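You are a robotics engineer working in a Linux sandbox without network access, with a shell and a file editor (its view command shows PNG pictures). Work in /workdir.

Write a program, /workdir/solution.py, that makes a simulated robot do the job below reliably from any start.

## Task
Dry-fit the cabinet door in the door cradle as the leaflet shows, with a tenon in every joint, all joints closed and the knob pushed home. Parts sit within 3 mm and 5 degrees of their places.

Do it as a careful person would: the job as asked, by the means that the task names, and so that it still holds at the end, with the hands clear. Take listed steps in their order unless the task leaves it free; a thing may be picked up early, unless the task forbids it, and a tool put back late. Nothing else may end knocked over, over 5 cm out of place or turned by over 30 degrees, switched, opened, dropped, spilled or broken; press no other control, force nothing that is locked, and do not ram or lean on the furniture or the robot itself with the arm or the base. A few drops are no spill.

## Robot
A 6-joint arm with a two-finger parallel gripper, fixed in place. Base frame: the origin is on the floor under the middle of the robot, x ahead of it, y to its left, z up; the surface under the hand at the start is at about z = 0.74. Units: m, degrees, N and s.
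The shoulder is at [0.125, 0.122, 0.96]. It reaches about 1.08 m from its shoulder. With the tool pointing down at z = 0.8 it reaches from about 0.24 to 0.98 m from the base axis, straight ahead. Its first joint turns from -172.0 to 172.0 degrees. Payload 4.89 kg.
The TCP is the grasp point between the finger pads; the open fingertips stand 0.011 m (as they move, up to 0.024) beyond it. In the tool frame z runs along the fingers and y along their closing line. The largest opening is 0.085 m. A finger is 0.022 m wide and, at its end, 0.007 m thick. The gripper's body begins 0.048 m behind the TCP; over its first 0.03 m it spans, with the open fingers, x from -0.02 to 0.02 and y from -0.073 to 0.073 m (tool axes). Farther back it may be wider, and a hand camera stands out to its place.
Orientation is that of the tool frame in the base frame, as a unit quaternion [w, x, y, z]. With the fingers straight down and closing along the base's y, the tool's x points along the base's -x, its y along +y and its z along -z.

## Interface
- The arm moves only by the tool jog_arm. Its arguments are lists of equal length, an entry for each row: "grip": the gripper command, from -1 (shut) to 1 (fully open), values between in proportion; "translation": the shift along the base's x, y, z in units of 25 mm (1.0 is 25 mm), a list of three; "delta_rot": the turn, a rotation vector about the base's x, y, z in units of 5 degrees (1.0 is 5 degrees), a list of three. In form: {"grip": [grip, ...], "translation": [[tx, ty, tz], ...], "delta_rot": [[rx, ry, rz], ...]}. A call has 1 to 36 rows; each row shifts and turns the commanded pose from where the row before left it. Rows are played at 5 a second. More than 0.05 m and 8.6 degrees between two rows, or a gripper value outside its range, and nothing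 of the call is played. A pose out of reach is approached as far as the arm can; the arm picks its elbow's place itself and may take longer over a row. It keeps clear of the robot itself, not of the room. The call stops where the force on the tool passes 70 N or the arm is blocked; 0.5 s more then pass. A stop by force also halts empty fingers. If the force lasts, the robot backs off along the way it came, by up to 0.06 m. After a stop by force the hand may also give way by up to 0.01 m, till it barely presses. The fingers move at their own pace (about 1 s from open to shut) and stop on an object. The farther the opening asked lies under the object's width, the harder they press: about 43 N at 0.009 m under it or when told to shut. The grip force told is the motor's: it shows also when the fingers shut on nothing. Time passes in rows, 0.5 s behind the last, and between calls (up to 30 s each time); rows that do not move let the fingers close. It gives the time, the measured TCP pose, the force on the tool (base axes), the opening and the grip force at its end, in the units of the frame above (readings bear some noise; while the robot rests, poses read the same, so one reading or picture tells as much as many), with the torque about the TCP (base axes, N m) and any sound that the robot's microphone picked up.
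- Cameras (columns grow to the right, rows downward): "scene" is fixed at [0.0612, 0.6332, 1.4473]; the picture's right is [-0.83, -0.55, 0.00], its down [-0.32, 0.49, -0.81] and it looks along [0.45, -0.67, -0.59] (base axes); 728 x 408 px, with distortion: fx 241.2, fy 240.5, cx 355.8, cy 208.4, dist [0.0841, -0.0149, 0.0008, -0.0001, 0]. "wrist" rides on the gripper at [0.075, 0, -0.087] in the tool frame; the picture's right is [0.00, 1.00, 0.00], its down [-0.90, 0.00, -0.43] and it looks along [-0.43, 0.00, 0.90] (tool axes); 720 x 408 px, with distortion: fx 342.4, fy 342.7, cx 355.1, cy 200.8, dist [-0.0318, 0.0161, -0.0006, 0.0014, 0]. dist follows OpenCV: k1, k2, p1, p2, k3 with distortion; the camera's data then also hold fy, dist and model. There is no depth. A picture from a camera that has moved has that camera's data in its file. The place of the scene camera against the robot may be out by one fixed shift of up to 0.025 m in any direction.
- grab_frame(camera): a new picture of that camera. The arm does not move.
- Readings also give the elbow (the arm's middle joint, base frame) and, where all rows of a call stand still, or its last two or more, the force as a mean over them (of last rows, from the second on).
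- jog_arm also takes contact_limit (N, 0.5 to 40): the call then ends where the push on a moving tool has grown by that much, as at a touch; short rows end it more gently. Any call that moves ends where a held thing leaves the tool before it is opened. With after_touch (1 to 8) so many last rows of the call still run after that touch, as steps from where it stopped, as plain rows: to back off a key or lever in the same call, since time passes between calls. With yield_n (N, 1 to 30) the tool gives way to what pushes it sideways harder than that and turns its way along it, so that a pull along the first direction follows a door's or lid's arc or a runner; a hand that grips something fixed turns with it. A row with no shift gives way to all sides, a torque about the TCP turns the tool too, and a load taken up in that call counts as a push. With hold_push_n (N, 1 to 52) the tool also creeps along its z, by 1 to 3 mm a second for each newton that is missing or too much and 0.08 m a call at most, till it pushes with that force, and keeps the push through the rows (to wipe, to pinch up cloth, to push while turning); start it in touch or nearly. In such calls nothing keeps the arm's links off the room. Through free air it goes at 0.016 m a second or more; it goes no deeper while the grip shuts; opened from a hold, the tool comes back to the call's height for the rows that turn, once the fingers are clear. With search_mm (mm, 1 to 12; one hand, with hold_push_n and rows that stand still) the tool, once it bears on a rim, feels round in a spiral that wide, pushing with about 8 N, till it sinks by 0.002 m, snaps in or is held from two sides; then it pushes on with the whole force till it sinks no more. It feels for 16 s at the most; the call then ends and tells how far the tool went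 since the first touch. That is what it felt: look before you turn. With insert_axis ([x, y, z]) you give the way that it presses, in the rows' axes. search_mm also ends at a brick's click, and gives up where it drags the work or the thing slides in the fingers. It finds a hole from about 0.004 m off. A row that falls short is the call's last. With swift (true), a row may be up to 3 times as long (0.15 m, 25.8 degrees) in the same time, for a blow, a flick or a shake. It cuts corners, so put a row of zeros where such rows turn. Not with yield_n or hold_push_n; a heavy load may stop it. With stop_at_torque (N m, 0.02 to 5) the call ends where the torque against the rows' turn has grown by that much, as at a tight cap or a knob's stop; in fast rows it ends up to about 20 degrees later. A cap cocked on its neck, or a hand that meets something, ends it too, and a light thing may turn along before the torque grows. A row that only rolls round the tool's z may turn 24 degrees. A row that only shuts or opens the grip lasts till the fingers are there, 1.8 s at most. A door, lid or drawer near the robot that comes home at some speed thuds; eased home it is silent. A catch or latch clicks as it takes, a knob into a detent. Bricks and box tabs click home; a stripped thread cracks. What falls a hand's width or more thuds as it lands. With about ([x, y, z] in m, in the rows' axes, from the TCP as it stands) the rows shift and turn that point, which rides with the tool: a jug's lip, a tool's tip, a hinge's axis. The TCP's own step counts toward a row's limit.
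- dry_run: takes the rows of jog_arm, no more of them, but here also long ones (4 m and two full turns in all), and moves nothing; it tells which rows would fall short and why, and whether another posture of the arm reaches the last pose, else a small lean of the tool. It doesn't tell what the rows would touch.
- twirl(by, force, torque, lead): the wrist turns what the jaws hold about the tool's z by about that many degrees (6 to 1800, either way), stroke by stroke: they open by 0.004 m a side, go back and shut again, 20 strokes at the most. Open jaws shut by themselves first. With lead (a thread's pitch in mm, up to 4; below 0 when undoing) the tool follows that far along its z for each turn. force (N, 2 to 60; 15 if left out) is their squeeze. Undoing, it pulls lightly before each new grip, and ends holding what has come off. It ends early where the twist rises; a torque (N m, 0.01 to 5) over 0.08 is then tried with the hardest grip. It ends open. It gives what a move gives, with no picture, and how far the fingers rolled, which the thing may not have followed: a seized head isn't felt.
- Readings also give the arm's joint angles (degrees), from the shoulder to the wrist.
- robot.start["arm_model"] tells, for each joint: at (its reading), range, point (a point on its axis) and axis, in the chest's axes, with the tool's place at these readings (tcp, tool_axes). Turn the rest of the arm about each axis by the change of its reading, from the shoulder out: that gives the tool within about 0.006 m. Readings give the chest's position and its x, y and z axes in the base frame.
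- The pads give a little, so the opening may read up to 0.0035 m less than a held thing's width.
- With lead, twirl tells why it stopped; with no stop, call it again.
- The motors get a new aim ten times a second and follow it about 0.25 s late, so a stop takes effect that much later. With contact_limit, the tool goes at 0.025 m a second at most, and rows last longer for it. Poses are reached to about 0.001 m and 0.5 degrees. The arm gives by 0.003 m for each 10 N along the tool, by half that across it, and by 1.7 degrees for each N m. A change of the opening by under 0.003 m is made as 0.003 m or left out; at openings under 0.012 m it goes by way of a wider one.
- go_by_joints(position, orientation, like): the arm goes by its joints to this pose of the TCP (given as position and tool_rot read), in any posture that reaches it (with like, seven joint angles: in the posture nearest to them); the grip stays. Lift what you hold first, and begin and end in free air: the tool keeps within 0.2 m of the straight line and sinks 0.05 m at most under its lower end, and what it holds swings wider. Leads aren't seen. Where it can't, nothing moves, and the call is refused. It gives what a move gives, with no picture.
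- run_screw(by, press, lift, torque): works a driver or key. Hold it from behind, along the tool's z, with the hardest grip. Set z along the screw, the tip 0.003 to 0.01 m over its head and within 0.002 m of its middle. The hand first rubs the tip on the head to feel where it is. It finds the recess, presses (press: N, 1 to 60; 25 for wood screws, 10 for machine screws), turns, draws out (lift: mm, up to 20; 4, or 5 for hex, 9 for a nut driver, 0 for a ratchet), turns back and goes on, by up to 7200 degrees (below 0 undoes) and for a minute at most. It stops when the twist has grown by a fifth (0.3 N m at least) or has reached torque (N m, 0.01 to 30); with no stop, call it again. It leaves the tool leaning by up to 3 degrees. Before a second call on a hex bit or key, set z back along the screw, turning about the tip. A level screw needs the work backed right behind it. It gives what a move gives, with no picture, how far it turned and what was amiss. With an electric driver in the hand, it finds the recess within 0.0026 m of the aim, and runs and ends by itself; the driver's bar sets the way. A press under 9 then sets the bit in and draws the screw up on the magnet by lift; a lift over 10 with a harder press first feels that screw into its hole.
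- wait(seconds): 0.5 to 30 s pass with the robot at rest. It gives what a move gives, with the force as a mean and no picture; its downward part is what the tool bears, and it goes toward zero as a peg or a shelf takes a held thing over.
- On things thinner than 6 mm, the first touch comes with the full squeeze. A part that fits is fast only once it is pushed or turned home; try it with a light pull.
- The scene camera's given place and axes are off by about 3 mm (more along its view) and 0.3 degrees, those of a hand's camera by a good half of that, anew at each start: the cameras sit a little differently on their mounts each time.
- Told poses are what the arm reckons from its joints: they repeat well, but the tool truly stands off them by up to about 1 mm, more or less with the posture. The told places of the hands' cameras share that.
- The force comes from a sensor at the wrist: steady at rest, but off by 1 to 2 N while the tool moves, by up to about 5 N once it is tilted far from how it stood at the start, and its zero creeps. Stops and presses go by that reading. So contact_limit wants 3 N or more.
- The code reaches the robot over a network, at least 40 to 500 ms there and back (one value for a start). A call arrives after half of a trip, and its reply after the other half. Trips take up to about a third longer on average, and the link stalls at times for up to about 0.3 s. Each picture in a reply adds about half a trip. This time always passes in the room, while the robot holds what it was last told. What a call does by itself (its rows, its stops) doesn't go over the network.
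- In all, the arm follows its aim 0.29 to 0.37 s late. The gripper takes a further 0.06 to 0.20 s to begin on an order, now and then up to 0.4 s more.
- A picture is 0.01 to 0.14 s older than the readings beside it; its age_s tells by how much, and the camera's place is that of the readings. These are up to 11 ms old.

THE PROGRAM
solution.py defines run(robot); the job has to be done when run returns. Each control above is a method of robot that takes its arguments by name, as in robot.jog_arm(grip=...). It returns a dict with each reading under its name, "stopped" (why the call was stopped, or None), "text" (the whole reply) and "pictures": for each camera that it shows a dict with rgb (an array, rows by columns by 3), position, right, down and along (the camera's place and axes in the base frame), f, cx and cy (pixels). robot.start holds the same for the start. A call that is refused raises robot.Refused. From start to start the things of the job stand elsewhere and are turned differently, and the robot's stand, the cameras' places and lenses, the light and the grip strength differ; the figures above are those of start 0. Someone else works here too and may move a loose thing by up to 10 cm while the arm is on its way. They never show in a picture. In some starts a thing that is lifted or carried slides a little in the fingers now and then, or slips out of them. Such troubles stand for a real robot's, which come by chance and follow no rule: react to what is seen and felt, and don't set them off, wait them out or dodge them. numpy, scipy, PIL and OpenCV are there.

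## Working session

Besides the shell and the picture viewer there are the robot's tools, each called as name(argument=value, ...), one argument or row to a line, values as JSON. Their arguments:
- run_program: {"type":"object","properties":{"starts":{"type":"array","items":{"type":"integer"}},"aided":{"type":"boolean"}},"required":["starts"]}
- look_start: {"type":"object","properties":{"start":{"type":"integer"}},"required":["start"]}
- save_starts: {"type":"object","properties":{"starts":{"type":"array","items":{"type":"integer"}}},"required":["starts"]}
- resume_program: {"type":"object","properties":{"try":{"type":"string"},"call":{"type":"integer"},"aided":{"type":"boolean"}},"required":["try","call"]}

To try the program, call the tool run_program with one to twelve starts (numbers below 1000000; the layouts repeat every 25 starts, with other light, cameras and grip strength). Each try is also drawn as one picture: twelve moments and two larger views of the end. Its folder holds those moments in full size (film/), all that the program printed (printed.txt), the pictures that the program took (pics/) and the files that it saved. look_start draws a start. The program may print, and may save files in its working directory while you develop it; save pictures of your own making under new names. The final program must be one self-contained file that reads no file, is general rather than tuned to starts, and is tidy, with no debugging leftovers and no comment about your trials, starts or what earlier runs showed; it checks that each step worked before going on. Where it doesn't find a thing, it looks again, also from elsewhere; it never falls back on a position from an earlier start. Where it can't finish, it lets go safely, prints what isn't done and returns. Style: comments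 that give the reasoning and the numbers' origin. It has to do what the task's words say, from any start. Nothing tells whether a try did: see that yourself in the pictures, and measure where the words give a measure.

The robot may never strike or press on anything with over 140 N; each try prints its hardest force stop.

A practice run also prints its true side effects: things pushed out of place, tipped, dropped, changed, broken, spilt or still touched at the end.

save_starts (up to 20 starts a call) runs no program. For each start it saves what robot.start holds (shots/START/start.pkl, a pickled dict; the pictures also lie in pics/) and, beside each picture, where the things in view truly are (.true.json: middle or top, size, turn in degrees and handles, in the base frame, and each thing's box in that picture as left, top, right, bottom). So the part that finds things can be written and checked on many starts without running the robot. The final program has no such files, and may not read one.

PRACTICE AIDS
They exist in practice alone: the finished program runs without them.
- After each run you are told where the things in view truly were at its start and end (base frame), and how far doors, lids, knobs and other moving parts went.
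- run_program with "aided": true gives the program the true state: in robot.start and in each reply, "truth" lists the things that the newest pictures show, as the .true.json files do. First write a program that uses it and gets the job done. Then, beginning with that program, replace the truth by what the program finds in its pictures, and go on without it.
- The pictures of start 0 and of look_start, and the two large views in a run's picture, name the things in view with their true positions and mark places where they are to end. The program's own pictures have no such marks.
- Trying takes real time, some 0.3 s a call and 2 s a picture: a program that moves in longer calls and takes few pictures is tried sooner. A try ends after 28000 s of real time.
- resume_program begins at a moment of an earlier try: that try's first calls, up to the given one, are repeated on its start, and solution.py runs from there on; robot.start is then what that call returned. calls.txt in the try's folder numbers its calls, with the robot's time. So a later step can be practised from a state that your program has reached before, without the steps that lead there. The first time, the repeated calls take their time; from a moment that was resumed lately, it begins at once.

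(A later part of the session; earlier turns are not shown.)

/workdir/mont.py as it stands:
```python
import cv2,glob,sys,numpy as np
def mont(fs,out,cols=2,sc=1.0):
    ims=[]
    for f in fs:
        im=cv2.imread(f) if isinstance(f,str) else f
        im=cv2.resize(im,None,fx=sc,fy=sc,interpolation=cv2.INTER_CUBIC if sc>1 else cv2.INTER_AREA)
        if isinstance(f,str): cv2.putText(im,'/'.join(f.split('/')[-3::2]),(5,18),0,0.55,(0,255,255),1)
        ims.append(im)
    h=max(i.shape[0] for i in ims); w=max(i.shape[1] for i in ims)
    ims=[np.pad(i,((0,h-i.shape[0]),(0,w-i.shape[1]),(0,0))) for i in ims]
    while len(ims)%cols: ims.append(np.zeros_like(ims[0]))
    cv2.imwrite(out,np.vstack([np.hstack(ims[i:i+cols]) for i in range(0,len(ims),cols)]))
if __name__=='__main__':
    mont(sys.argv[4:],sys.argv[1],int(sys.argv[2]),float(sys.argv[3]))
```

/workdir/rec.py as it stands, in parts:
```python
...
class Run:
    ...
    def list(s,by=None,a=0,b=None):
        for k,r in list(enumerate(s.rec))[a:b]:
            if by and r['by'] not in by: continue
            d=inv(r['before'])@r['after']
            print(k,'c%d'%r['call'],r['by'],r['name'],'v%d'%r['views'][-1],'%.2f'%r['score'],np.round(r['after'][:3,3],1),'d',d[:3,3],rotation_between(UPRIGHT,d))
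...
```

```bash
cd /workdir && cat src/g_job.py src/z_debug.py
```

```text
# ---------------------------------------------------------------------------------------------
# Taking stock of the bench
# ---------------------------------------------------------------------------------------------

BOTH_WAYS = [UPRIGHT, turn(z=180)]
# Things of like outline are searched for together; then each proves to be one of these.
STILES = [(BORED_STILE, way) for way in BOTH_WAYS] + [(PLAIN_STILE, UPRIGHT)]
RAILS = [(TWIN_RAIL, UPRIGHT)] + [(END_RAIL, way) for way in BOTH_WAYS]


class Bench:
    """Finds the things, and keeps the pictures in which nothing has been moved yet."""

    def __init__(self, hand):
        self.hand = hand
        self.things = hand.things
        self.views = []
        self.cradle = None

    def survey(self):
        """Twelve overlapping views of the bench, from above the leaflet's top (265 mm)."""
        self.hand.arm.grip(WIDEST)
        views = []
        for row, (x, tilt) in enumerate(((520, 20), (670, 12), (820, 0))):
            for y in (-450, -210, 30, 270)[::1 - row % 2 * 2]:
                self.hand.travel(within_reach(shift(x, y, TABLE + 350) @ turn(y=tilt) @ DOWN))
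                views.append(self.hand.look())
        self.views += views
        return Survey(views)

    def look_closer(self, thing):
        """Two views of a thing from either side, with the hand over all loose parts."""
        spot = thing.place * (1, 1, 0) + Z * corners(thing.boxes)[:, 2].max()
        yaw, aside = np.degrees(np.arctan2(spot[1], spot[0])), 55
        if thing.shape is BORED_STILE:  # its two long faces must show, to tell which has the bore
            yaw, aside = yaw + (heading(thing.pose) - yaw + 90) % 180 - 90, 130
        attitude = turn(z=yaw) @ turn(y=np.interp(norm(spot[:2]), (750, 1000), (10, -12))) @ DOWN
        views = self.hand.look_at([spot], attitude, OVER_LOOSE_PARTS + 125 - spot[2], (-aside, aside))
        self.views += views
        return views

    def find(self, survey, variants, number=1, floors=(TABLE,)):
        """Find things of like outline; `variants` lists the (shape, turn) that they may prove to be."""
        shape = variants[0][0]
        spread = on_level(2, 1 if shape.half.max() > 100 else 4)
        ranked = []
        for floor in floors:
            for score, pose in survey.candidates(shape, resting(shape, UPRIGHT, floor), 6 + 2 * number):
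                thing = Thing(shape, pose)
                if self.has_room(thing, floor):
                    fit(thing, survey.views, self.things, spread)
                    ranked.append((score + weakest_agreement(thing, survey.views, self.things), floor, thing))
        found = []
        for score, floor, thing in sorted(ranked, key=lambda entry: -entry[0])[:number + 4]:
            if len(found) == number or not self.has_room(thing, floor):
                continue
            close = self.look_closer(thing)
            views = survey.views + close
            fit(thing, views, self.things, spread)
            rivals = sorted((Thing(shape, thing.pose @ turned) for shape, turned in variants),
                            key=lambda variant: -evidence(variant, views, self.things))
            thing = rivals[0]
            fit(thing, views, self.things, spread, search=False)
            note("find", thing.shape.name, thing.place, weakest_agreement(thing, views, self.things), agreement(thing, close, self.things), np.array([evidence(r, views, self.things) for r in rivals]))
            if weakest_agreement(thing, views, self.things) > SEEN:
                found.append(thing)
                self.things.append(thing)
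        return found

    def has_room(self, thing, floor):
        """Whether a thing could be there: clear of what is known, and with something under it."""
        known = boxes_of(self.things)
        if floor > TABLE and clearance(shift(z=-3) @ thing.boxes, known) > 0:
            return False
        return clearance(grown(thing.boxes, -3), known) > 0

    def calibrate(self):
        targets = [thing for thing in self.things if thing.shape not in (LEAFLET, TENON, PANEL, KNOB)]
        calibrate(targets, self.views, self.things)
        note("mount", (inv(CAMERA) @ self.hand.arm.lens.mount)[:3, 3], rotation_between(UPRIGHT, inv(CAMERA) @ self.hand.arm.lens.mount))

    def find_cradle(self, survey):
        """Find the cradle.  Views of it with the hand turned either way show the camera's mount."""
        for _, pose in survey.candidates(CRADLE, shift(z=TABLE), 3):
            cradle = Thing(CRADLE, pose)
            for yaw, x in ((90, 135), (90, -135), (-90, -135), (-90, 135)):
                attitude = turn(z=yaw) @ turn(y=5) @ DOWN
                self.views += self.hand.look_at([apply(pose, (x, 0, 20))], attitude, 280, asides=(0,))
            self.hand.arm.lens.mount = CAMERA
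            fit(cradle, self.views, self.things, on_level(2, 0.5))
            calibrate([cradle], self.views, self.things)
            note("cradle", cradle.place, weakest_agreement(cradle, self.views, self.things))
            if weakest_agreement(cradle, self.views, self.things) > SEEN:
                self.cradle = cradle
                self.things.append(cradle)
                return
        raise Failed("the cradle was not found")

    def face_cradle(self):
        """Turn the cradle's model so that its -y is the side on which KNOB SIDE is printed."""
        x, y = np.meshgrid(np.arange(-36, 37, 1.0), np.arange(35, 42, 1.0))
        ink = []
        for side in (-1, 1):
            points = apply(self.cradle.pose, np.c_[x.ravel(), side * y.ravel(), 0.5 + CRADLE_FLOOR + 0 * x.ravel()])
            contrasts = [0.0]
            for view in self.views:
                seen = view.sees(points, grown(boxes_of(self.things, [self.cradle]), 4))
                if seen.mean() > 0.4:
                    red = view.sample(view.project(points[seen])[None])[0, :, 0]
                    contrasts.append(abs(np.diff(red)).mean() / red.mean())
            ink.append(np.percentile(contrasts, 75))
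        note("ink", np.array(ink) * 100)
        if ink[1] > ink[0]:
            self.cradle.pose = self.cradle.pose @ turn(z=180)

    def fill_holder(self, holder, shape, places):
        parts = [Thing(shape, holder.pose @ shift(*place)) for place in places]
        self.things += parts
        for part in parts:
            if fit(part, self.views, self.things, on_level(0.7, 0.7)) < SEEN - 0.1:
                self.things.remove(part)

    def find_everything(self):
        survey = self.survey()
        leaflet = survey.leaflet()
        self.things.append(leaflet)
        wall = leaflet.place[0] + 215
        self.hand.room = np.array([TABLE_TOP, box(wall, wall + 100, -900, 900, TABLE, 1600)])
        self.find_cradle(survey)
        survey = Survey(list(self.views))
        block, = self.find(survey, [(BLOCK, way) for way in BOTH_WAYS])
        stand, = self.find(survey, [(STAND, UPRIGHT)])
        self.calibrate()
        self.fill_holder(block, TENON, [(x, y, 20) for x, y in SOCKETS])
        self.fill_holder(stand, PANEL, [(0, y, 58) for y in SLOTS])
        self.find(survey, STILES, 2)
        self.find(survey, RAILS, 3)
        self.find(survey, [(KNOB, UPRIGHT)], floors=(TABLE, TABLE + CRADLE_FLOOR))
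        self.calibrate()
        self.face_cradle()


# ---------------------------------------------------------------------------------------------
# The job
# ---------------------------------------------------------------------------------------------

class Seat:
    """A part's place in the door, in the cradle's frame.

    The part goes in along `way`, by `depth` from first touch to home.  `guides` lists the
    (seat, point) where it first meets other parts; None stands for the cradle.
    """

    def __init__(self, name, shape, pose, depth, guides, way=-Z):
        self.name, self.shape, self.pose, self.depth, self.way = name, shape, pose, depth, way
        tip = apply(shift(*-depth * way) @ pose, (0, 0, -shape.half[2]))
        self.guides = [(guide, np.array([x, *tip[1:]])) for guide, x in guides]
        self.part = None


def door_seats():
    """The seats in the order of the leaflet."""
    stile_top = CRADLE_FLOOR + 45
    rail_top = stile_top + 110
    proud = 40 - MORTISE_DEPTH  # how far a tenon stands out
    sides = ("first", "middle", "last")
    bottom = Seat("plain stile", PLAIN_STILE, shift(z=stile_top - 22.5), 22, [(None, -135), (None, 135)])
    lower = [Seat(f"{side} lower tenon", TENON, shift(x, 0, stile_top + proud - 20), MORTISE_DEPTH,
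                  [(bottom, x - 7), (bottom, x + 7)]) for side, x in zip(sides, MORTISES)]
    rails = [Seat(f"{side} rail", END_RAIL if x else TWIN_RAIL,
                  shift(x, 0, stile_top + 55) @ turn(z=180 * (x > 0)), proud, [(tenon, x)])
             for side, x, tenon in zip(sides, MORTISES, lower)]
    panels = [Seat(f"{side} panel", PANEL, shift(x, 0, stile_top - GROOVE_DEPTH + 62),
                   110 + GROOVE_DEPTH, [(a, x - 45), (b, x + 45)])
              for side, x, a, b in zip(sides[::2], (-63.5, 63.5), rails, rails[1:])]
    upper = [Seat(f"{side} upper tenon", TENON, shift(x, 0, rail_top + proud - 20), MORTISE_DEPTH,
                  [(rail, x - 7), (rail, x + 7)]) for side, x, rail in zip(sides, MORTISES, rails)]
    top = Seat("bored stile", BORED_STILE, shift(z=rail_top + 22.5), proud, list(zip(upper, MORTISES)))
    knob = Seat("knob", KNOB, top.pose @ shift(0, -10 - 6.2, BORE_HEIGHT) @ turn(x=90), 13.8, [(top, 0)], Y)
    return [bottom, *lower, *rails, *panels, *upper, top, knob]


class Missed(Failed):
    """The held part did not go in; it is clear of the door again."""


class Job:
    def __init__(self, robot):
        self.hand = Hand(robot)
        self.arm = self.hand.arm
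        self.things = self.hand.things
        self.bench = Bench(self.hand)
        self.seats = door_seats()
        self.symmetry = None  # which way round the held part is to go in

    @property
    def cradle(self):
        return self.bench.cradle

    def loose(self, shape):
        built = [seat.part for seat in self.seats]
        return [thing for thing in self.things if thing.shape is shape and thing not in built]

    def along(self, *vector):
        """A vector in the cradle's axes, in base axes."""
        return self.cradle.pose[:3, :3] @ vector

    def entry(self, seat):
        """The part's pose at first touch, following its guides as they were last seen."""
        drawn = np.array([point for _, point in seat.guides])
        seen = [apply(inv(self.cradle.pose) @ guide.part.pose @ inv(guide.pose), point) if guide else point
                for guide, point in seat.guides]
        off, xs = seen - drawn, drawn[:, 0] - seat.pose[0, 3]
        slope = np.polyfit(xs, off[:, 1], 1)[0] if len(xs) > 1 else 0.0
        off[:, 1] -= slope * xs
        middle = (off.max(0) + off.min(0)) / 2
        return self.cradle.pose @ nudged(seat.pose, np.r_[middle - seat.depth * seat.way, 0, 0, np.degrees(slope)])

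    def tool_at_entry(self, seat):
        return self.entry(seat) @ self.symmetry @ inv(self.hand.in_tool)

    def leading_end(self, seat):
        """The two corners (tool frame) with which the held part goes in."""
        x, _, z = seat.shape.half * (seat.shape is not KNOB, 1, 1)
        return apply(self.hand.in_tool @ inv(self.symmetry), [(-x, 0, -z), (x, 0, -z)])

    @staticmethod
    def spots(points):
        """Where to look, to see all these points."""
        return points if norm(points[0] - points[-1]) > 80 else [points.mean(0)]

    def fetch(self, seat):
        hand = self.hand
        goals = [self.cradle.pose @ seat.pose @ symmetry for symmetry in seat.shape.symmetries
                 if symmetry[2, 2] > 0]
        plans = []
        for part in self.loose(seat.shape):
            cost, grasp, goal = hand.plan(part, goals, -(seat.depth + 20) * self.along(*seat.way), hand.obstacles([part]))
            plans.append((cost + norm(part.place[:2]) / 500, part, grasp, goal))
        cost, part, grasp, goal = min(plans, key=lambda plan: plan[0])
        note("plan", seat.name, cost, grasp and np.r_[np.degrees(np.arcsin(grasp.tool[2, 0])), grasp.bite, grasp.width, grasp.tool[0, 3]])
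        if grasp is None:
            raise Failed(f"the {seat.name} cannot be reached")
        self.symmetry = inv(self.cradle.pose @ seat.pose) @ goal
        self.sight(seat, self.entry(seat) @ self.symmetry @ grasp.tool)
        hand.take(part, grasp)

    def sight(self, seat, tool):
        """Measure a seat's guides with the arm nearly as it will stand to put the part in, so
        that the arm's own errors are the same both times."""
        hand = self.hand
        self.arm.grip(WIDEST)
        if seat.shape is KNOB:
            views = []
            for offset in ((0, -45, 20), (35, -25, 0), (-35, -25, 0), (0, -15, -12)):
                hand.travel(shift(*self.along(*offset)) @ tool)
                views.append(hand.look())
        else:
            mouth = apply(self.cradle.pose, [point for _, point in seat.guides])
            views = hand.look_at(self.spots(mouth), tool, 135)
        for guide in dict.fromkeys(guide.part if guide else self.cradle for guide, _ in seat.guides):
            spread = freedom(guide.pose, (0.6, 0.6, 0.4), (0.15, 0.15, 0.3 if guide.shape.half[0] > 100 else 0.8))
            if fit(guide, views, self.things, spread) < SEEN - 0.1:
                raise Failed(f"the {guide.shape.name} that is to take the {seat.name} does not show")

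    def feel_down(self, steps, limit):
        """Go down step by step, and back up if the part bears with over `limit` N; a stile that
        bears on one end would turn in the fingers from about 4 N on."""
        arm = self.arm
        arm.move_by(0 * Z, rest=5)
        free, top = arm.force, arm.tool[2, 3]
        for step in steps:
            arm.move_by(-step * Z, pace=2, rest=5)
            note("probe", (arm.tool[:3, 3] - self.tool_at_entry(self.seat)[:3, 3]) @ self.cradle.pose[:3, :3], (arm.force - free) @ self.cradle.pose[:3, :3])
            if (arm.force - free)[2] > limit:
                arm.move_by((top + 3 - arm.tool[2, 3]) * Z)
                return False
        return True

    def dip_into_cradle(self, seat):
        """The slot is only 1 mm wider than the stile, too little to aim both ends at.  So one long
        edge is dipped in first and laid against the slot's wall, which squares the stile."""
        hand, edge = self.hand, shift(0, 10, -22.5)

        def tool(x, y, z, roll):
            rolled = shift(x, y, z) @ edge @ turn(x=-roll) @ inv(edge)
            return self.entry(seat) @ rolled @ self.symmetry @ inv(hand.in_tool)

        hand.travel(tool(0, -1.5, 12, 10))
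        for x in (0, 0.8, -0.8, 1.6, -1.6):
            hand.check_hold()
            hand.settle(tool(x, -1.5, 2.5, 10), self.leading_end(seat), 0.4)
            if self.feel_down((3.3, 1.4), 1.5):
                self.arm.follow([tool(x, *step) for step in ((0, -2.2, 10), (1.1, -2.2, 10), (1.1, -2.7, 6),
                                                             (1.1, -3.5, 3), (1.1, -5, 0), (0, -6, 0))],
                                contact_limit=14)
                note("dipped", (self.arm.tool[:3, 3] - self.tool_at_entry(seat)[:3, 3]) @ self.cradle.pose[:3, :3], self.arm.force)
                return
        raise Missed(f"the {seat.name} does not go into the cradle")

    def feel_into_joint(self, seat):
        """Feel the part into its guides; where it bears on a rim, lift it and aim a little aside."""
        hand = self.hand
        # A tenon's chamfer takes up 1.4 mm; a panel has none, and 0.5 mm of play.
        pitch = 0.4 if seat.shape is PANEL else 0.9
        for x, y in ((0, 0), (0, 1), (0, -1), (1, 0), (-1, 0), (0, 2), (0, -2)):
            # From lower down, the hole's rim would show right behind the part's own edge.
            hand.travel(shift(z=40) @ self.tool_at_entry(seat))
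            hand.check_hold()
            hand.travel(shift(z=7) @ self.tool_at_entry(seat))
            aim = shift(*self.along(0.9 * x, pitch * y, 2.5)) @ self.tool_at_entry(seat)
            hand.settle(aim, self.leading_end(seat), 0.25)
            if self.feel_down((3.5, 1.5, 1.5, 1.5), 2.8 if seat.shape is BORED_STILE else 4.5):
                return
        raise Missed(f"the {seat.name} does not go in")

    def press_home(self, seat):
        arm, home = self.arm, self.tool_at_entry(seat)[2, 3] - seat.depth
        for x, y in ((0, 0.5), (0, -1), (0.6, 0.5), (-1.2, 0), (0.6, 1), (0, -2), (0, 1)):
            arm.move_by((home - 5 - arm.tool[2, 3]) * Z, pace=3.5, contact_limit=8)
            short = arm.tool[2, 3] - home
            note("down", short, arm.force, arm.reading["stopped"] is not None)
            if short < 3:
                return
            arm.move_by(1.5 * Z)
            arm.move_by(self.along(x, y, 0))
        arm.move_by((seat.depth - short + 12) * Z, pace=6)
        raise Missed(f"the {seat.name} sticks {short:.0f} mm short of home")

    def slide_knob_in(self, seat):
        """The loose door rocks back under less than 1 N, which the wrist cannot feel; so the
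        camera tells whether the peg goes in or pushes the door away."""
        hand, arm, stile = self.hand, self.arm, self.seats[-2].part
        hand.travel(shift(*self.along(0, -12, 0)) @ self.tool_at_entry(seat))
        for x, z in ((0, 0.1), (0, 0.7), (0, -0.5), (0.6, 0.1), (-0.6, 0.1), (0, 1.3), (0, -1.1)):
            hand.check_hold()
            fit(stile, [hand.look()], self.things, freedom(stile.pose, (0.5, 1, 0.05), (0.1, 0.05, 0.2)))
            entry, upright = self.tool_at_entry(seat), stile.pose
            hand.settle(shift(*self.along(x, -2, z)) @ entry, self.leading_end(seat), 0.22)
            for step in (5, 3.5, 3.5, 3):
                arm.move_by(self.along(0, step, 0), pace=1.5, contact_limit=5)
                seen = fit(stile, [hand.look()], self.things, freedom(upright, (0.3, 2, 0.2), (0.5, 0.05, 0.2)))
                rocked = (inv(upright) @ stile.pose)[1, 3]
                depth = (arm.tool[:3, 3] - entry[:3, 3]) @ self.along(*Y) - rocked
                note("peg", (x, z), (arm.tool[:3, 3] - entry[:3, 3]) @ self.cradle.pose[:3, :3], "rocked", rocked, "depth", depth, seen, arm.force, arm.reading["stopped"] is not None)
                if rocked > 1.5 or arm.reading["stopped"]:
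                    break
            stile.pose = upright
            if depth > 7:  # deep enough to carry the knob's weight
                arm.move_by(self.along(0, -max(rocked, 0), 0), pace=1)
                return
            arm.move_by(self.along(0, -depth - rocked - 5, 0), pace=1.5)
        arm.move_by(self.along(0, -12, 0))
        raise Missed("the knob does not go in")

    def pinch_knob(self, seat):
        """Push the knob home with one finger on its head and the other behind the stile."""
        hand, arm, stile = self.hand, self.arm, self.seats[-2].part
        width = 20 + 40 - seat.depth
        middle = stile.pose @ shift(0, 10 - width / 2, BORE_HEIGHT - 12 + fingertip(width))
        arm.grip(width + 26)
        tool = min((middle @ way @ DOWN for way in BOTH_WAYS), key=lambda tool: abs(Posture(tool).roll))
        hand.travel(shift(z=45) @ tool)
        hand.settle(shift(z=35) @ tool, [(0, 0, 12)], 0.4)
        if arm.move_by(tool[:3, 3] - arm.tool[:3, 3], pace=4, contact_limit=5):
            arm.grip(width + 10)
            arm.grip(width + 4)
            arm.grip(0)
        note("pinch", arm.opening, arm.force)
        closed = arm.opening
        arm.grip(width + 26)
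        arm.move_by(45 * Z, pace=8)
        return closed < width + 1

    def check(self, seat, part):
        """Look at a part that was let go; it must be where its guides put it."""
        expected = shift(*seat.depth * self.along(*seat.way)) @ self.entry(seat)
        half = seat.shape.half
        part.pose = expected
        top = apply(expected, [(x, 0, half[2]) for x in (15 - half[0], half[0] - 15)])
        views = self.hand.look_at(self.spots(top), self.arm.tool, 135)
        slant = 0.2 if half[0] > 100 else 0.6
        seen = fit(part, views, self.things, freedom(expected, (1, 1, 1), (0.5, slant, slant)))
        off = inv(expected) @ part.pose
        note("check", seen, off[:3, 3], rotation_between(UPRIGHT, off))
        if seen < SEEN - 0.1 or abs(off[:3, 3]).max() > 2.2:
            raise Failed(f"the {seat.name} does not sit in its place")

    def fill(self, seat):
        hand, self.seat = self.hand, seat
        self.fetch(seat)
        part = hand.held
        if seat.shape is KNOB:
            self.slide_knob_in(seat)
            hand.let_go(-self.along(*seat.way))
            self.pinch_knob(seat)
        else:
            (self.dip_into_cradle if seat.shape is PLAIN_STILE else self.feel_into_joint)(seat)
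            self.press_home(seat)
            hand.let_go()
        self.check(seat, part)
        seat.part = part

    def run(self):
        self.bench.find_everything()
        for seat in self.seats:
            self.fill(seat)


def run(robot):
    Job(robot).run()

# ---- development only
import pickle as _pk, traceback as _tb, time as _time
_LOG=[]; _REC=[]; _VIEWS=[]; _JOB=[]
def _f(a):
    if isinstance(a,(float,np.floating)): return '%.2f'%a
    if isinstance(a,np.ndarray): return '['+' '.join('%.2f'%v for v in a.ravel())+']'
    return str(a)
def note(*a): _LOG.append('%d %s'%(_N[0],' '.join(map(_f,a))))
_N=[0]
_look=Arm.look
def _lk(self):
    v=_look(self); v.id=len(_VIEWS); v.call=_N[0]; _VIEWS.append(v); return v
Arm.look=_lk
_fit=fit
def fit(thing,views,things,spread,*a,**k):
    before=thing.pose; r=_fit(thing,views,things,spread,*a,**k)
    _REC.append(dict(name=thing.shape.name,before=before,after=thing.pose,views=[v.id for v in views],things=[(t.shape.name,t.pose) for t in things if t is not thing and t is not views[-1].held],held=thing is views[-1].held,spread=spread,score=r,call=_N[0],mount=views[0].lens.mount,by=_tb.extract_stack()[-2].name))
    return r
class _Count:
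    def __init__(s,r): s._r=r; s.start=r.start; s.Refused=r.Refused; s.truth=[]
    def __getattr__(s,n):
        def f(**k):
            r=getattr(s._r,n)(**k); _N[0]+=1
            if n=='grab_frame': s.truth.append(r.get('truth'))
            if r.get('stopped') and 'as much as was asked' not in r['stopped']: note('STOP',r['stopped'][:200])
            for l in r['text'].split('\n'):
                if 'heard' in l or 'out of reach' in l: note('TEXT',l[:160])
            return r
        return f
_init=Job.__init__
def _ini(self,robot): _init(self,robot); _JOB.append(self)
Job.__init__=_ini
_run=run
def run(robot):
    t=_time.process_time(); c=_Count(robot)
    try: (globals().get('experiment') or _run)(c)
    except Exception as e: _LOG.append('EXC '+' < '.join('%s:%d'%(f.name,f.lineno) for f in _tb.extract_tb(e.__traceback__)[::-1][:6])+' '+repr(e)); print(_LOG[-1][-300:])
    j=_JOB[-1]
    _pk.dump(dict(rec=_REC,views=[dict(tool=v.tool,fingers=v.fingers,call=v.call,held=v.held_boxes) for v in _VIEWS],truth=c.truth,things=[(t.shape.name,t.pose) for t in j.things],seats=[j.things.index(s.part) if s.part else None for s in j.seats],mount=j.arm.lens.mount,room=j.hand.room),open('rec.pkl','wb'))
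    open('log.txt','w').write('\n'.join(_LOG)+'\n')
    print('cpu',round(_time.process_time()-t),'seats',sum(s.part is not None for s in j.seats))
```

```bash
cd /workdir && cat rec.py logs.py dev.py lay.py && ls runs | tail -20 && ls runs/023_start26 && nproc && free -g
```

```text
from dev import *
import json,os
SH={s.name:s for s in (PLAIN_STILE,BORED_STILE,END_RAIL,TWIN_RAIL,TENON,PANEL,KNOB,CRADLE,BLOCK,STAND,LEAFLET)}
class Run:
    def __init__(s,name):
        s.d=sorted(glob.glob(f'/workdir/runs/*{name}*'))[-1]; s.R=pickle.load(open(s.d+'/rec.pkl','rb')); s.rec=s.R['rec']
        s.files=sorted(glob.glob(s.d+'/pics/*_wrist.png'),key=lambda f:int(os.path.basename(f).split('_')[0]))[-len(s.R['views']):]; s.cache={}; s.lens=None
    def view(s,i):
        if i not in s.cache:
            f=s.files[i]; pic=json.load(open(f[:-3]+'json')); pic['rgb']=cv2.imread(f)[...,::-1].copy()
            if s.lens is None: s.lens=Lens(pic); s.lens.mount=s.R['mount']
            v=View(s.lens,pic,s.R['views'][i]['tool'][:3,3],85); v.fingers=s.R['views'][i]['fingers']; v.held_boxes=s.R['views'][i].get('held',v.held_boxes); v.rgb=pic['rgb']; v.id=i; s.cache[i]=v
        return s.cache[i]
    def scene(s,k):
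        r=s.rec[k]; t=Thing(SH[r['name']],r['after']); V=[s.view(i) for i in r['views']]
        for v in V: v.held=t if r.get('held') else None
        return t,V,[Thing(SH[n],p) for n,p in r['things']]
    def list(s,by=None,a=0,b=None):
        for k,r in list(enumerate(s.rec))[a:b]:
            if by and r['by'] not in by: continue
            d=inv(r['before'])@r['after']
            print(k,'c%d'%r['call'],r['by'],r['name'],'v%d'%r['views'][-1],'%.2f'%r['score'],np.round(r['after'][:3,3],1),'d',d[:3,3],rotation_between(UPRIGHT,d))
    def show(s,ks,out='pics/m1.png',cols=3,size=(240,170),sc=2,last=2,at=None,**kw):
        ims=[]
        for k in ks:
            t,V,T=s.scene(k)
            for v in V[-last:]:
                tr=Tracks(v,t,T,2); c=at if at is not None else tr.points.mean(0) if tr.count else t.place
                im=draw(v,T,[t],sc=sc,crop=(c,*size),**kw); cv2.putText(im,f'{k} v{v.id}',(4,16),0,0.55,(0,255,255),1); ims.append(im)
        mont(ims,out,cols,1)
import sys,glob,re
# compact per-seat summary of logs: python3 logs.py RUNPREFIX [starts]
for d in sorted(glob.glob(f'/workdir/runs/{sys.argv[1]}_start*'),key=lambda d:int(d.split('start')[1])):
    st=d.split('start')[1]
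    if sys.argv[2:] and st not in sys.argv[2:]: continue
    out=[];cur=None
    for l in open(d+'/log.txt'):
        w=l.split()
        if not w: continue
        if w[0]=='EXC': out.append('EXC '+l[4:].strip()[-170:]); continue
        k=w[1]
        if k=='plan': out.append('|'+''.join(x[0] for x in re.match(r'\d+ plan ([a-z ]+)',l).group(1).split()))
        elif k=='hold':
            v=[float(x) for x in re.findall(r'-?\d+\.\d+',l)]
            out.append('h' if max(map(abs,v[2:5]))<1.2 else 'H(%.0f,%.0f,%.0f)'%(v[2],v[4],v[6]))
        elif k=='down': out.append('d%.0f'%float(w[2]))
        elif k=='peg': out.append('p')
        elif k=='STOP': out.append('SLIP@'+w[0] if 'left the tool' in l else 'STOP@'+w[0])
        elif k in('lost','found','park','prop','shove','failed','done','pinch','fell'): out.append('<'+' '.join(w[1:])[:70]+'@'+w[0]+'>')
    print(st,' '.join(out).replace('h h','hh').replace('h d','hd').replace(' |','|'))
import pickle,glob,cv2,numpy as np,sys,time
def load(files=None):
    g={}
    src=''.join(open(f).read() for f in sorted(glob.glob('/workdir/src/[a-y]_*.py')))
    exec(compile(src,'solution_src','exec'),g); open('/tmp/solution_src','w').write(src); return g
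globals().update({k:v for k,v in load().items() if not k.startswith('__')})
from mont import mont
def old_views(run):
    S=pickle.load(open(f'/workdir/runs/{run}/shots.pkl','rb')); S=[s for s in S if s['pic']['rgb'].shape[1]==720]; lens=Lens(S[0]['pic']); V=[]
    for s in S:
        v=View(lens,s['pic'],np.array(s['last']['position'])*1000,s['last']['grip_width']*1000); v.rgb=s['pic']['rgb']; v.truth=s['rd'].get('truth'); v.tag=s['tag']; V.append(v)
    return V
def draw(v,things,only=None,sc=2,crop=None,fingers=False,gamma=0.75,dots=True):
    im=cv2.resize(v.rgb[...,::-1],None,fx=sc,fy=sc,interpolation=cv2.INTER_CUBIC); im=(255*(im/255.)**gamma).astype(np.uint8)
    for t in (things if only is None else only) if dots else []:
        tr=Tracks(v,t,things,2)
        if not tr.count: continue
        o,s=tr.nearest(2)
        for u,q in zip(tr.pixels,s*np.exp(-0.5*(o/0.8)**2)): cv2.circle(im,tuple(((u+.5)*sc-.5).round().astype(int)),1,(0,255,0) if q>0.4 else (0,0,255),-1)
    if fingers:
        for b in v.fingers: cv2.polylines(im,[cv2.convexHull((v.project(corners(b))*sc).astype(np.int32))],True,(255,255,0),1)
    if crop is not None:
        u=v.project(np.array([crop[0]],float))[0]; w,h=crop[1:]; x=int(np.clip(u[0]-w/2,0,720-w)*sc); y=int(np.clip(u[1]-h/2,0,408-h)*sc); im=im[y:y+int(h*sc),x:x+int(w*sc)]
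    return im
def ps(p):
    r=rotation_between(turn(z=heading(p)),p)
    return '(%.2f %.2f %.2f yaw %.2f tilt %.2f %.2f)'%(*p[:3,3],heading(p),r[0],r[1])
np.set_printoptions(precision=2,suppress=True,linewidth=150)
import pickle,json,numpy as np
AB={'plain door stile':'PS','bored door stile':'BS','door end rail':'ER','twin-grooved rail':'TR','beech tenon':'te','walnut door panel':'pa','walnut door knob':'kn','tenon block':'TB','rail stand':'RS','cabinet door leaflet':'LF'}
def truth(L):
    out={}
    ts=[]
    for s in pickle.load(open(f'runs/012_start{25+L}/shots.pkl','rb')): ts+=s['rd']['truth']
    for c in ['scene','wrist']: ts+=json.load(open(f'shots/{L}/pics/000_{c}.true.json'))['things']
    for t in ts:
        n=AB.get(t['name'],t['name']); k=(n,tuple(np.round(t['centre'],2)))
        if not any(o[0]==n and np.hypot(*(np.array(v['centre'][:2])-t['centre'][:2]))<0.01 for o,v in out.items()): out[k]=t
    return [(k[0],v) for k,v in sorted(out.items())]
if __name__=='__main__':
  for L in range(12):
    T=truth(L)
    print(L,' '.join('%s(%d,%d,%d)'%(n,t['centre'][0]*1000,t['centre'][1]*1000,t['yaw']) for n,t in T if n not in('te',)),'nte',sum(n=='te' for n,t in T))
012_start35
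012_start36
013_start25
014_start25
015_start25
016_start25
017_start25
018_start0
019_start25
020_start25
021_start50
022_start26
022_start27
022_start50
023_start26
023_start28
023_start29
023_start30
023_start31
023_start33
calls.txt
film
film.png
log.txt
pics
printed.txt
rec.pkl
solution.py
2
               total        used        free      shared  buff/cache   available
Mem:               3           0           3           0           0           3
Swap:              0           0           0
```

View /workdir/start0/pics/000_scene.png

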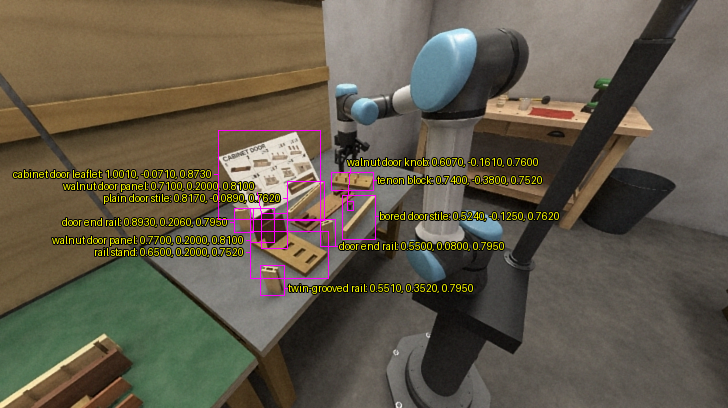

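```bash
cd /workdir && python3 logs.py 023 && python3 lay.py && tail -12 runs/023_start28/log.txt && tail -25 runs/023_start26/log.txt
```

```text
26 |ps hd1|flt hd-1|mlt hd-1|llt H(-2,2,-1) hhd17 d-3|fr hd7 d7 d7 d7 d7 d7 d7 EXC press_home:1442 < fill:1513 < run:1521 < run:1525 < run:1562 Missed('the first rail sticks 7 mm short of home')
28 |ps hd1|flt H(-1,1,-1) d-2|mlt hd-1|llt hd-1|fr hd-0|mr hd-0|lr hd0|fp hd-1|lp hd-0|fut hd-1|mut hd-0|lut H(-1,1,-1) d-3|bs hd0|k EXC travel:963 < sight:1370 < fetch:1359 < fill:1505 < run:1521 < run:1525 Failed('there is no clear way for the arm')
29 |ps hd1|flt hd-1|mlt H(-2,1,-1) d-2|llt hd-1|fr hd-5|mr hd1|lr hd1|fp hd-1|lp H(-1,8,0) d-1|fut hd-1|mut H(-2,1,-1) d-2|lut hd-0|bs hd1|k EXC travel:963 < sight:1370 < fetch:1359 < fill:1505 < run:1521 < run:1525 Failed('there is no clear way for the arm')
30 |ps hd1|flt hd-0|mlt hd-2|llt H(-2,2,-1) d-3|fr hd0|mr hd0|lr hd0|fp hd-1|lp hd-1|fut H(-1,3,-1) d-3|mut hd0|luti EXC fetch:1357 < fill:1505 < run:1521 < run:1525 < run:1562 Failed('the last upper tenon cannot be reached')
31 |ps hhd1|flt hd-1|mlt EXC take:1059 < fetch:1360 < fill:1505 < run:1521 < run:1525 < run:1562 Lost('the tenon is not where it was seen')
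33 |ps hd1|flt hd-2|mlt hd-1|llt hd-1|fr hd0|mr hd1|lr hd-0|fp hd0|lp hd-1|fut H(-1,2,-1) d-2|mut hd0 EXC check:1501 < fill:1515 < run:1521 < run:1525 < run:1562 Failed('the middle upper tenon does not sit in its place')
0 BS(524,-125,96) ER(550,80,67) ER(893,206,-136) LF(1000,-72,-94) PS(817,-89,100) RS(650,200,-90) TB(740,-381,-71) TR(551,352,-156) kn(607,-161,156) pa(710,200,-90) pa(770,200,-90) nte 6
1 BS(460,-276,-102) ER(657,15,-173) ER(795,-172,-115) LF(956,-246,-89) PS(738,-229,-90) RS(625,121,-84) TB(663,-548,-116) TR(555,-143,-124) kn(567,-312,148) pa(684,128,-84) pa(744,134,-84) nte 6
2 BS(651,16,83) ER(617,214,-20) ER(740,379,167) LF(1131,-34,-87) PS(749,-58,-90) RS(800,250,-90) TB(829,-334,-112) TR(754,152,167) kn(652,-285,52) pa(860,250,-90) pa(920,250,-90) nte 6
3 BS(642,-149,-91) ER(679,68,-9) ER(765,369,-97) PS(785,-103,-86) RS(810,286,-83) TB(799,-393,-75) TR(971,379,-109) kn(723,-231,120) pa(869,293,-83) pa(929,301,-83) nte 6
4 BS(890,-211,-84) ER(536,140,-3) ER(631,132,-78) LF(1065,-118,-89) PS(633,-87,73) RS(764,242,-69) TB(685,-371,-85) TR(920,-18,19) kn(877,-472,149) pa(820,263,-69) pa(876,284,-69) nte 6
5 BS(653,-150,-95) ER(655,43,129) ER(761,111,25) PS(730,-156,-84) RS(836,184,-99) TB(887,-370,-83) TR(947,62,-83) kn(662,-374,123) pa(895,175,-99) pa(954,165,-99) nte 6
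6 BS(534,-25,-88) ER(530,316,177) ER(907,283,54) LF(1070,-24,-88) PS(654,28,-94) RS(700,300,-90) TB(818,-318,-95) TR(861,133,-148) kn(636,-343,137) pa(760,300,-90) pa(820,300,-90) nte 6
7 BS(450,-214,-97) ER(440,170,-128) ER(726,105,137) LF(951,-127,-91) PS(539,-39,-101) RS(675,250,-94) TB(629,-425,-54) TR(524,364,-92) kn(651,-70,33) pa(735,246,-94) pa(795,242,-94) nte 6
8 BS(605,-127,-85) ER(641,172,-174) ER(937,105,49) LF(1068,-180,-83) PS(698,-6,101) RS(788,300,-90) TB(807,-342,-104) TR(602,114,-59) kn(788,-513,-23) pa(848,300,-90) pa(908,300,-90) nte 6
9 BS(469,53,-88) ER(559,399,108) ER(604,178,135) LF(974,-33,-88) PS(559,-25,76) RS(650,300,-90) TB(743,-350,-75) TR(849,241,13) kn(821,-86,-123) pa(710,300,-90) pa(770,300,-90) nte 6
10 BS(519,-108,91) ER(573,-62,-73) ER(875,1,27) LF(1041,-166,-96) PS(627,-124,-92) RS(708,181,-94) TB(688,-417,-88) TR(978,89,22) kn(688,-191,-64) pa(768,177,-94) pa(828,173,-94) nte 6
11 BS(604,-207,-93) ER(840,405,92) ER(959,117,-126) LF(1095,23,-90) PS(681,-75,-101) RS(794,266,-96) TB(750,-300,-90) TR(917,10,27) kn(718,-424,121) pa(854,260,-96) pa(913,253,-96) nte 6
759 down -2.73 [0.00 0.90 4.00] False
771 check 0.77 [0.97 -0.35 0.11] [-0.01 -0.27 -0.27]
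771 plan bored stile 1.38 [-0.00 24.00 20.00 -0.00]
816 hold 0.80 0.81 [-0.03 -0.25 0.28] [-0.01 -0.14 -0.01]
827 probe [0.01 -0.06 -0.95] [-0.36 -0.11 -0.10]
828 probe [0.21 -0.16 -2.65] [-0.41 -0.20 0.43]
829 probe [0.11 -0.26 -3.95] [-0.30 -0.36 0.23]
830 probe [-0.09 -0.06 -5.65] [-0.33 -0.70 -0.17]
831 down 0.45 [-0.30 -0.10 0.10] True
849 check 0.80 [-0.45 0.03 0.50] [-0.01 -0.18 -0.00]
849 plan knob 4.34 [-40.00 17.00 27.60 9.94]
EXC travel:963 < sight:1370 < fetch:1359 < fill:1505 < run:1521 < run:1525 Failed('there is no clear way for the arm')
325 probe [0.37 1.32 -2.77] [-0.02 0.12 0.09]
326 probe [0.57 1.52 -3.37] [-0.04 -0.26 0.90]
327 probe [0.77 1.52 -3.47] [-0.42 -0.74 4.52]
331 hold 0.87 0.87 [0.00 0.03 0.02] [-0.00 0.02 -0.01]
341 probe [-0.42 -1.15 -1.68] [-0.03 0.01 0.08]
342 probe [-0.42 -1.25 -2.38] [0.09 -0.16 0.16]
343 probe [-0.42 -1.15 -3.28] [-0.08 -0.50 2.72]
344 probe [-0.32 -1.05 -3.28] [-0.20 -0.68 4.32]
345 down 16.72 [-0.20 -0.30 -1.00] True
348 down -3.08 [-0.60 0.10 4.00] False
358 check 0.85 [-1.57 -0.06 -1.45] [0.09 0.05 -0.06]
358 plan first rail 1.73 [-0.00 32.00 20.00 -0.00]
391 hold 0.68 0.69 [-0.06 -0.01 -0.20] [-0.00 0.17 0.15]
402 probe [0.34 -0.30 -0.74] [0.08 0.21 0.10]
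403 probe [0.24 -0.50 -2.94] [0.13 0.12 -0.06]
404 probe [0.24 -0.41 -3.94] [0.12 0.31 -0.12]
405 probe [0.33 -0.51 -5.44] [0.24 0.31 -0.10]
406 down 6.96 [-0.30 -0.10 0.40] True
409 down 6.96 [-0.40 -0.10 0.80] True
412 down 6.96 [-0.10 -0.10 0.30] True
415 down 7.16 [-0.20 -0.10 0.50] True
418 down 7.06 [-0.30 -0.20 0.60] True
421 down 7.16 [-0.10 0.30 0.60] True
424 down 6.96 [0.40 0.30 0.50] True
EXC press_home:1442 < fill:1513 < run:1521 < run:1525 < run:1562 Missed('the first rail sticks 7 mm short of home')
```

```bash
cd /workdir && grep -n "" runs/023_start26/log.txt | sed -n 18,75p; python3 -c "
from rec import *
r=Run('023_start26'); r.list(by=('sight','take','check_hold','check'))
"
```

```text
18:151 down 1.06 [0.50 -0.30 -0.10] True
19:167 check 0.89 [0.30 0.17 1.02] [-0.26 0.08 0.26]
20:167 plan first lower tenon 4.97 [-0.00 15.00 8.00 0.00]
21:200 hold 0.83 0.91 [-0.51 -0.06 0.25] [0.01 -0.24 0.01]
22:207 probe [-0.07 0.04 -1.35] [-0.04 -0.19 0.18]
23:208 probe [-0.17 -0.06 -1.95] [-0.88 -0.06 1.07]
24:209 probe [-0.47 -0.06 -4.15] [-0.54 -0.34 0.34]
25:210 probe [-0.67 -0.07 -5.15] [-0.23 -0.31 0.37]
26:211 down -0.55 [0.00 -0.50 1.00] True
27:219 check 0.86 [0.72 0.11 0.53] [-0.04 0.06 -0.22]
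28:219 plan middle lower tenon 4.68 [-0.00 15.00 8.00 -0.00]
29:250 hold 0.71 0.81 [-0.96 0.24 0.05] [-0.04 -0.23 0.00]
30:261 probe [-0.32 0.17 -1.08] [-0.04 -0.15 0.21]
31:262 probe [-0.22 0.07 -2.98] [0.76 -0.03 1.04]
32:263 probe [-0.12 -0.03 -4.98] [0.60 -0.29 0.23]
33:264 probe [0.08 0.16 -5.98] [0.16 -0.07 0.19]
34:265 down -1.28 [0.40 0.40 0.50] True
35:275 check 0.77 [-0.46 0.18 -1.06] [0.01 0.24 0.15]
36:275 plan last lower tenon 4.84 [-0.00 15.00 8.00 -0.00]
37:306 hold 0.66 0.82 [-1.76 -0.11 1.73] [0.02 -0.65 -0.01]
38:312 probe [-0.10 -0.15 -1.01] [-0.03 -0.40 0.24]
39:313 probe [-0.31 0.05 -2.61] [-0.14 -0.35 0.01]
40:314 probe [-0.21 0.04 -3.41] [-0.28 -0.28 1.19]
41:315 probe [-0.11 0.04 -3.41] [-0.49 -0.65 4.62]
42:319 hold 0.86 0.87 [0.02 0.08 0.05] [-0.01 0.01 -0.01]
43:324 probe [0.38 1.23 -0.77] [-0.12 0.14 0.07]
44:325 probe [0.37 1.32 -2.77] [-0.02 0.12 0.09]
45:326 probe [0.57 1.52 -3.37] [-0.04 -0.26 0.90]
46:327 probe [0.77 1.52 -3.47] [-0.42 -0.74 4.52]
47:331 hold 0.87 0.87 [0.00 0.03 0.02] [-0.00 0.02 -0.01]
48:341 probe [-0.42 -1.15 -1.68] [-0.03 0.01 0.08]
49:342 probe [-0.42 -1.25 -2.38] [0.09 -0.16 0.16]
50:343 probe [-0.42 -1.15 -3.28] [-0.08 -0.50 2.72]
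51:344 probe [-0.32 -1.05 -3.28] [-0.20 -0.68 4.32]
52:345 down 16.72 [-0.20 -0.30 -1.00] True
53:348 down -3.08 [-0.60 0.10 4.00] False
54:358 check 0.85 [-1.57 -0.06 -1.45] [0.09 0.05 -0.06]
55:358 plan first rail 1.73 [-0.00 32.00 20.00 -0.00]
56:391 hold 0.68 0.69 [-0.06 -0.01 -0.20] [-0.00 0.17 0.15]
57:402 probe [0.34 -0.30 -0.74] [0.08 0.21 0.10]
58:403 probe [0.24 -0.50 -2.94] [0.13 0.12 -0.06]
59:404 probe [0.24 -0.41 -3.94] [0.12 0.31 -0.12]
60:405 probe [0.33 -0.51 -5.44] [0.24 0.31 -0.10]
61:406 down 6.96 [-0.30 -0.10 0.40] True
62:409 down 6.96 [-0.40 -0.10 0.80] True
63:412 down 6.96 [-0.10 -0.10 0.30] True
64:415 down 7.16 [-0.20 -0.10 0.50] True
65:418 down 7.06 [-0.30 -0.20 0.60] True
66:421 down 7.16 [-0.10 0.30 0.60] True
67:424 down 6.96 [0.40 0.30 0.50] True
68:EXC press_home:1442 < fill:1513 < run:1521 < run:1525 < run:1562 Missed('the first rail sticks 7 mm short of home')
53 c116 sight cradle v35 0.74 [ 660.2 -200.   739.3] d [ 0.3  -0.01 -0.73] [ 0.13 -0.09 -0.01]
54 c125 take plain stile v37 0.94 [ 738.1 -229.2  762.7] d [-0.01  0.15  0.21] [ 0.    0.   -0.01]
55 c128 take plain stile v38 0.94 [ 738.1 -229.2  762.8] d [-0.02  0.01  0.08] [0. 0. 0.]
56 c138 check_hold plain stile v39 0.90 [ 662.5 -199.6  809.3] d [ 0.13 -0.19  0.04] [ 0.   -0.11 -0.14]
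57 c138 check_hold plain stile v39 0.90 [ 662.5 -199.5  809.3] d [ 0.21 -0.19  0.04] [ 0.   -0.3  -0.14]
58 c167 check plain stile v43 0.89 [ 660.2 -200.3  774.8] d [0.3  0.17 1.02] [-0.26  0.08  0.26]
59 c178 sight plain stile v45 0.90 [ 660.1 -200.   774.3] d [-0.26 -0.13 -0.49] [ 0.01 -0.13 -0.06]
60 c187 take tenon v47 0.52 [ 654.3 -508.4  771.7] d [-0.16 -0.42 -0.34] [ 0.    0.   -0.64]
61 c190 take tenon v48 0.56 [ 654.4 -508.4  771.3] d [-0.04  0.07 -0.39] [0.   0.   0.01]
62 c200 check_hold tenon v49 0.83 [660.2 -73.1 856.9] d [-0.51  0.06 -0.25] [ 0.01  0.24 -0.01]
63 c200 check_hold tenon v49 0.91 [660.2 -72.6 856.1] d [-1.01  0.05 -1.07] [0.04 0.78 0.01]
64 c219 check tenon v51 0.86 [659.8 -73.7 796.5] d [0.72 0.11 0.53] [-0.04  0.06 -0.22]
65 c228 sight plain stile v53 0.91 [ 660.1 -200.7  774.7] d [ 0.67 -0.01  0.38] [ 0.01  0.17 -0.01]
66 c237 take tenon v55 0.57 [ 626.  -566.4  771.3] d [ 0.94  0.03 -0.69] [ 0.    0.   -0.23]
67 c240 take tenon v56 0.56 [ 625.9 -566.5  770.9] d [ 0.08 -0.02 -0.45] [0.   0.   0.18]
68 c250 check_hold tenon v57 0.71 [ 660.9 -202.2  857.2] d [ 0.96  0.24 -0.05] [ 0.04 -0.23 -0.  ]
69 c250 check_hold tenon v57 0.81 [ 660.9 -202.9  856.3] d [ 1.63  0.19 -0.92] [ 0.03 -0.99 -0.01]
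70 c275 check tenon v59 0.77 [ 660.3 -200.2  795.6] d [-0.46  0.18 -1.06] [0.01 0.24 0.15]
71 c284 sight plain stile v61 0.86 [ 660.3 -200.3  775.2] d [-0.35  0.19  0.49] [ 0.03 -0.08  0.01]
72 c293 take tenon v63 0.66 [ 703.4 -532.9  771.8] d [ 0.45  0.1  -0.17] [ 0.    0.   -0.02]
73 c296 take tenon v64 0.62 [ 703.4 -532.9  771.5] d [-0.01 -0.02 -0.29] [ 0.    0.   -0.11]
74 c306 check_hold tenon v65 0.66 [ 660.7 -327.8  857.5] d [ 0.64 -0.1  -0.2 ] [ 0.02 -0.22 -0.  ]
75 c306 check_hold tenon v65 0.82 [ 660.7 -328.9  856. ] d [ 1.76 -0.11 -1.73] [-0.02 -0.65  0.01]
76 c319 check_hold tenon v66 0.86 [ 660.6 -327.3  857.5] d [-0.02  0.08 -0.05] [0.01 0.01 0.01]
77 c319 check_hold tenon v66 0.87 [ 660.6 -327.5  857.2] d [ 0.15  0.08 -0.33] [0.01 0.24 0.01]
78 c331 check_hold tenon v67 0.87 [ 661.  -327.   857.6] d [-0.    0.03 -0.02] [0.   0.02 0.01]
79 c331 check_hold tenon v67 0.87 [ 661.  -327.1  857.4] d [ 0.13  0.03 -0.24] [0.01 0.2  0.  ]
80 c358 check tenon v69 0.85 [ 660.7 -325.7  795.8] d [-1.57 -0.06 -1.45] [ 0.09  0.05 -0.06]
81 c369 sight tenon v71 0.77 [660.3 -72.4 795.7] d [-1.29  0.52 -0.79] [ 0.   -0.03 -0.08]
82 c378 take end rail v73 0.90 [ 795.3 -172.3  794.7] d [ 0.15  0.08 -0.28] [0.   0.   0.11]
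83 c381 take end rail v74 0.86 [ 795.2 -172.3  794.7] d [ 0.01 -0.04 -0.04] [0.   0.   0.14]
84 c391 check_hold end rail v75 0.68 [660.  -73.5 911.4] d [ 0.06 -0.01  0.2 ] [ 0.    0.17 -0.15]
85 c391 check_hold end rail v75 0.69 [660.  -73.4 911.4] d [-0.09 -0.    0.21] [ 0.01  0.4  -0.15]
```

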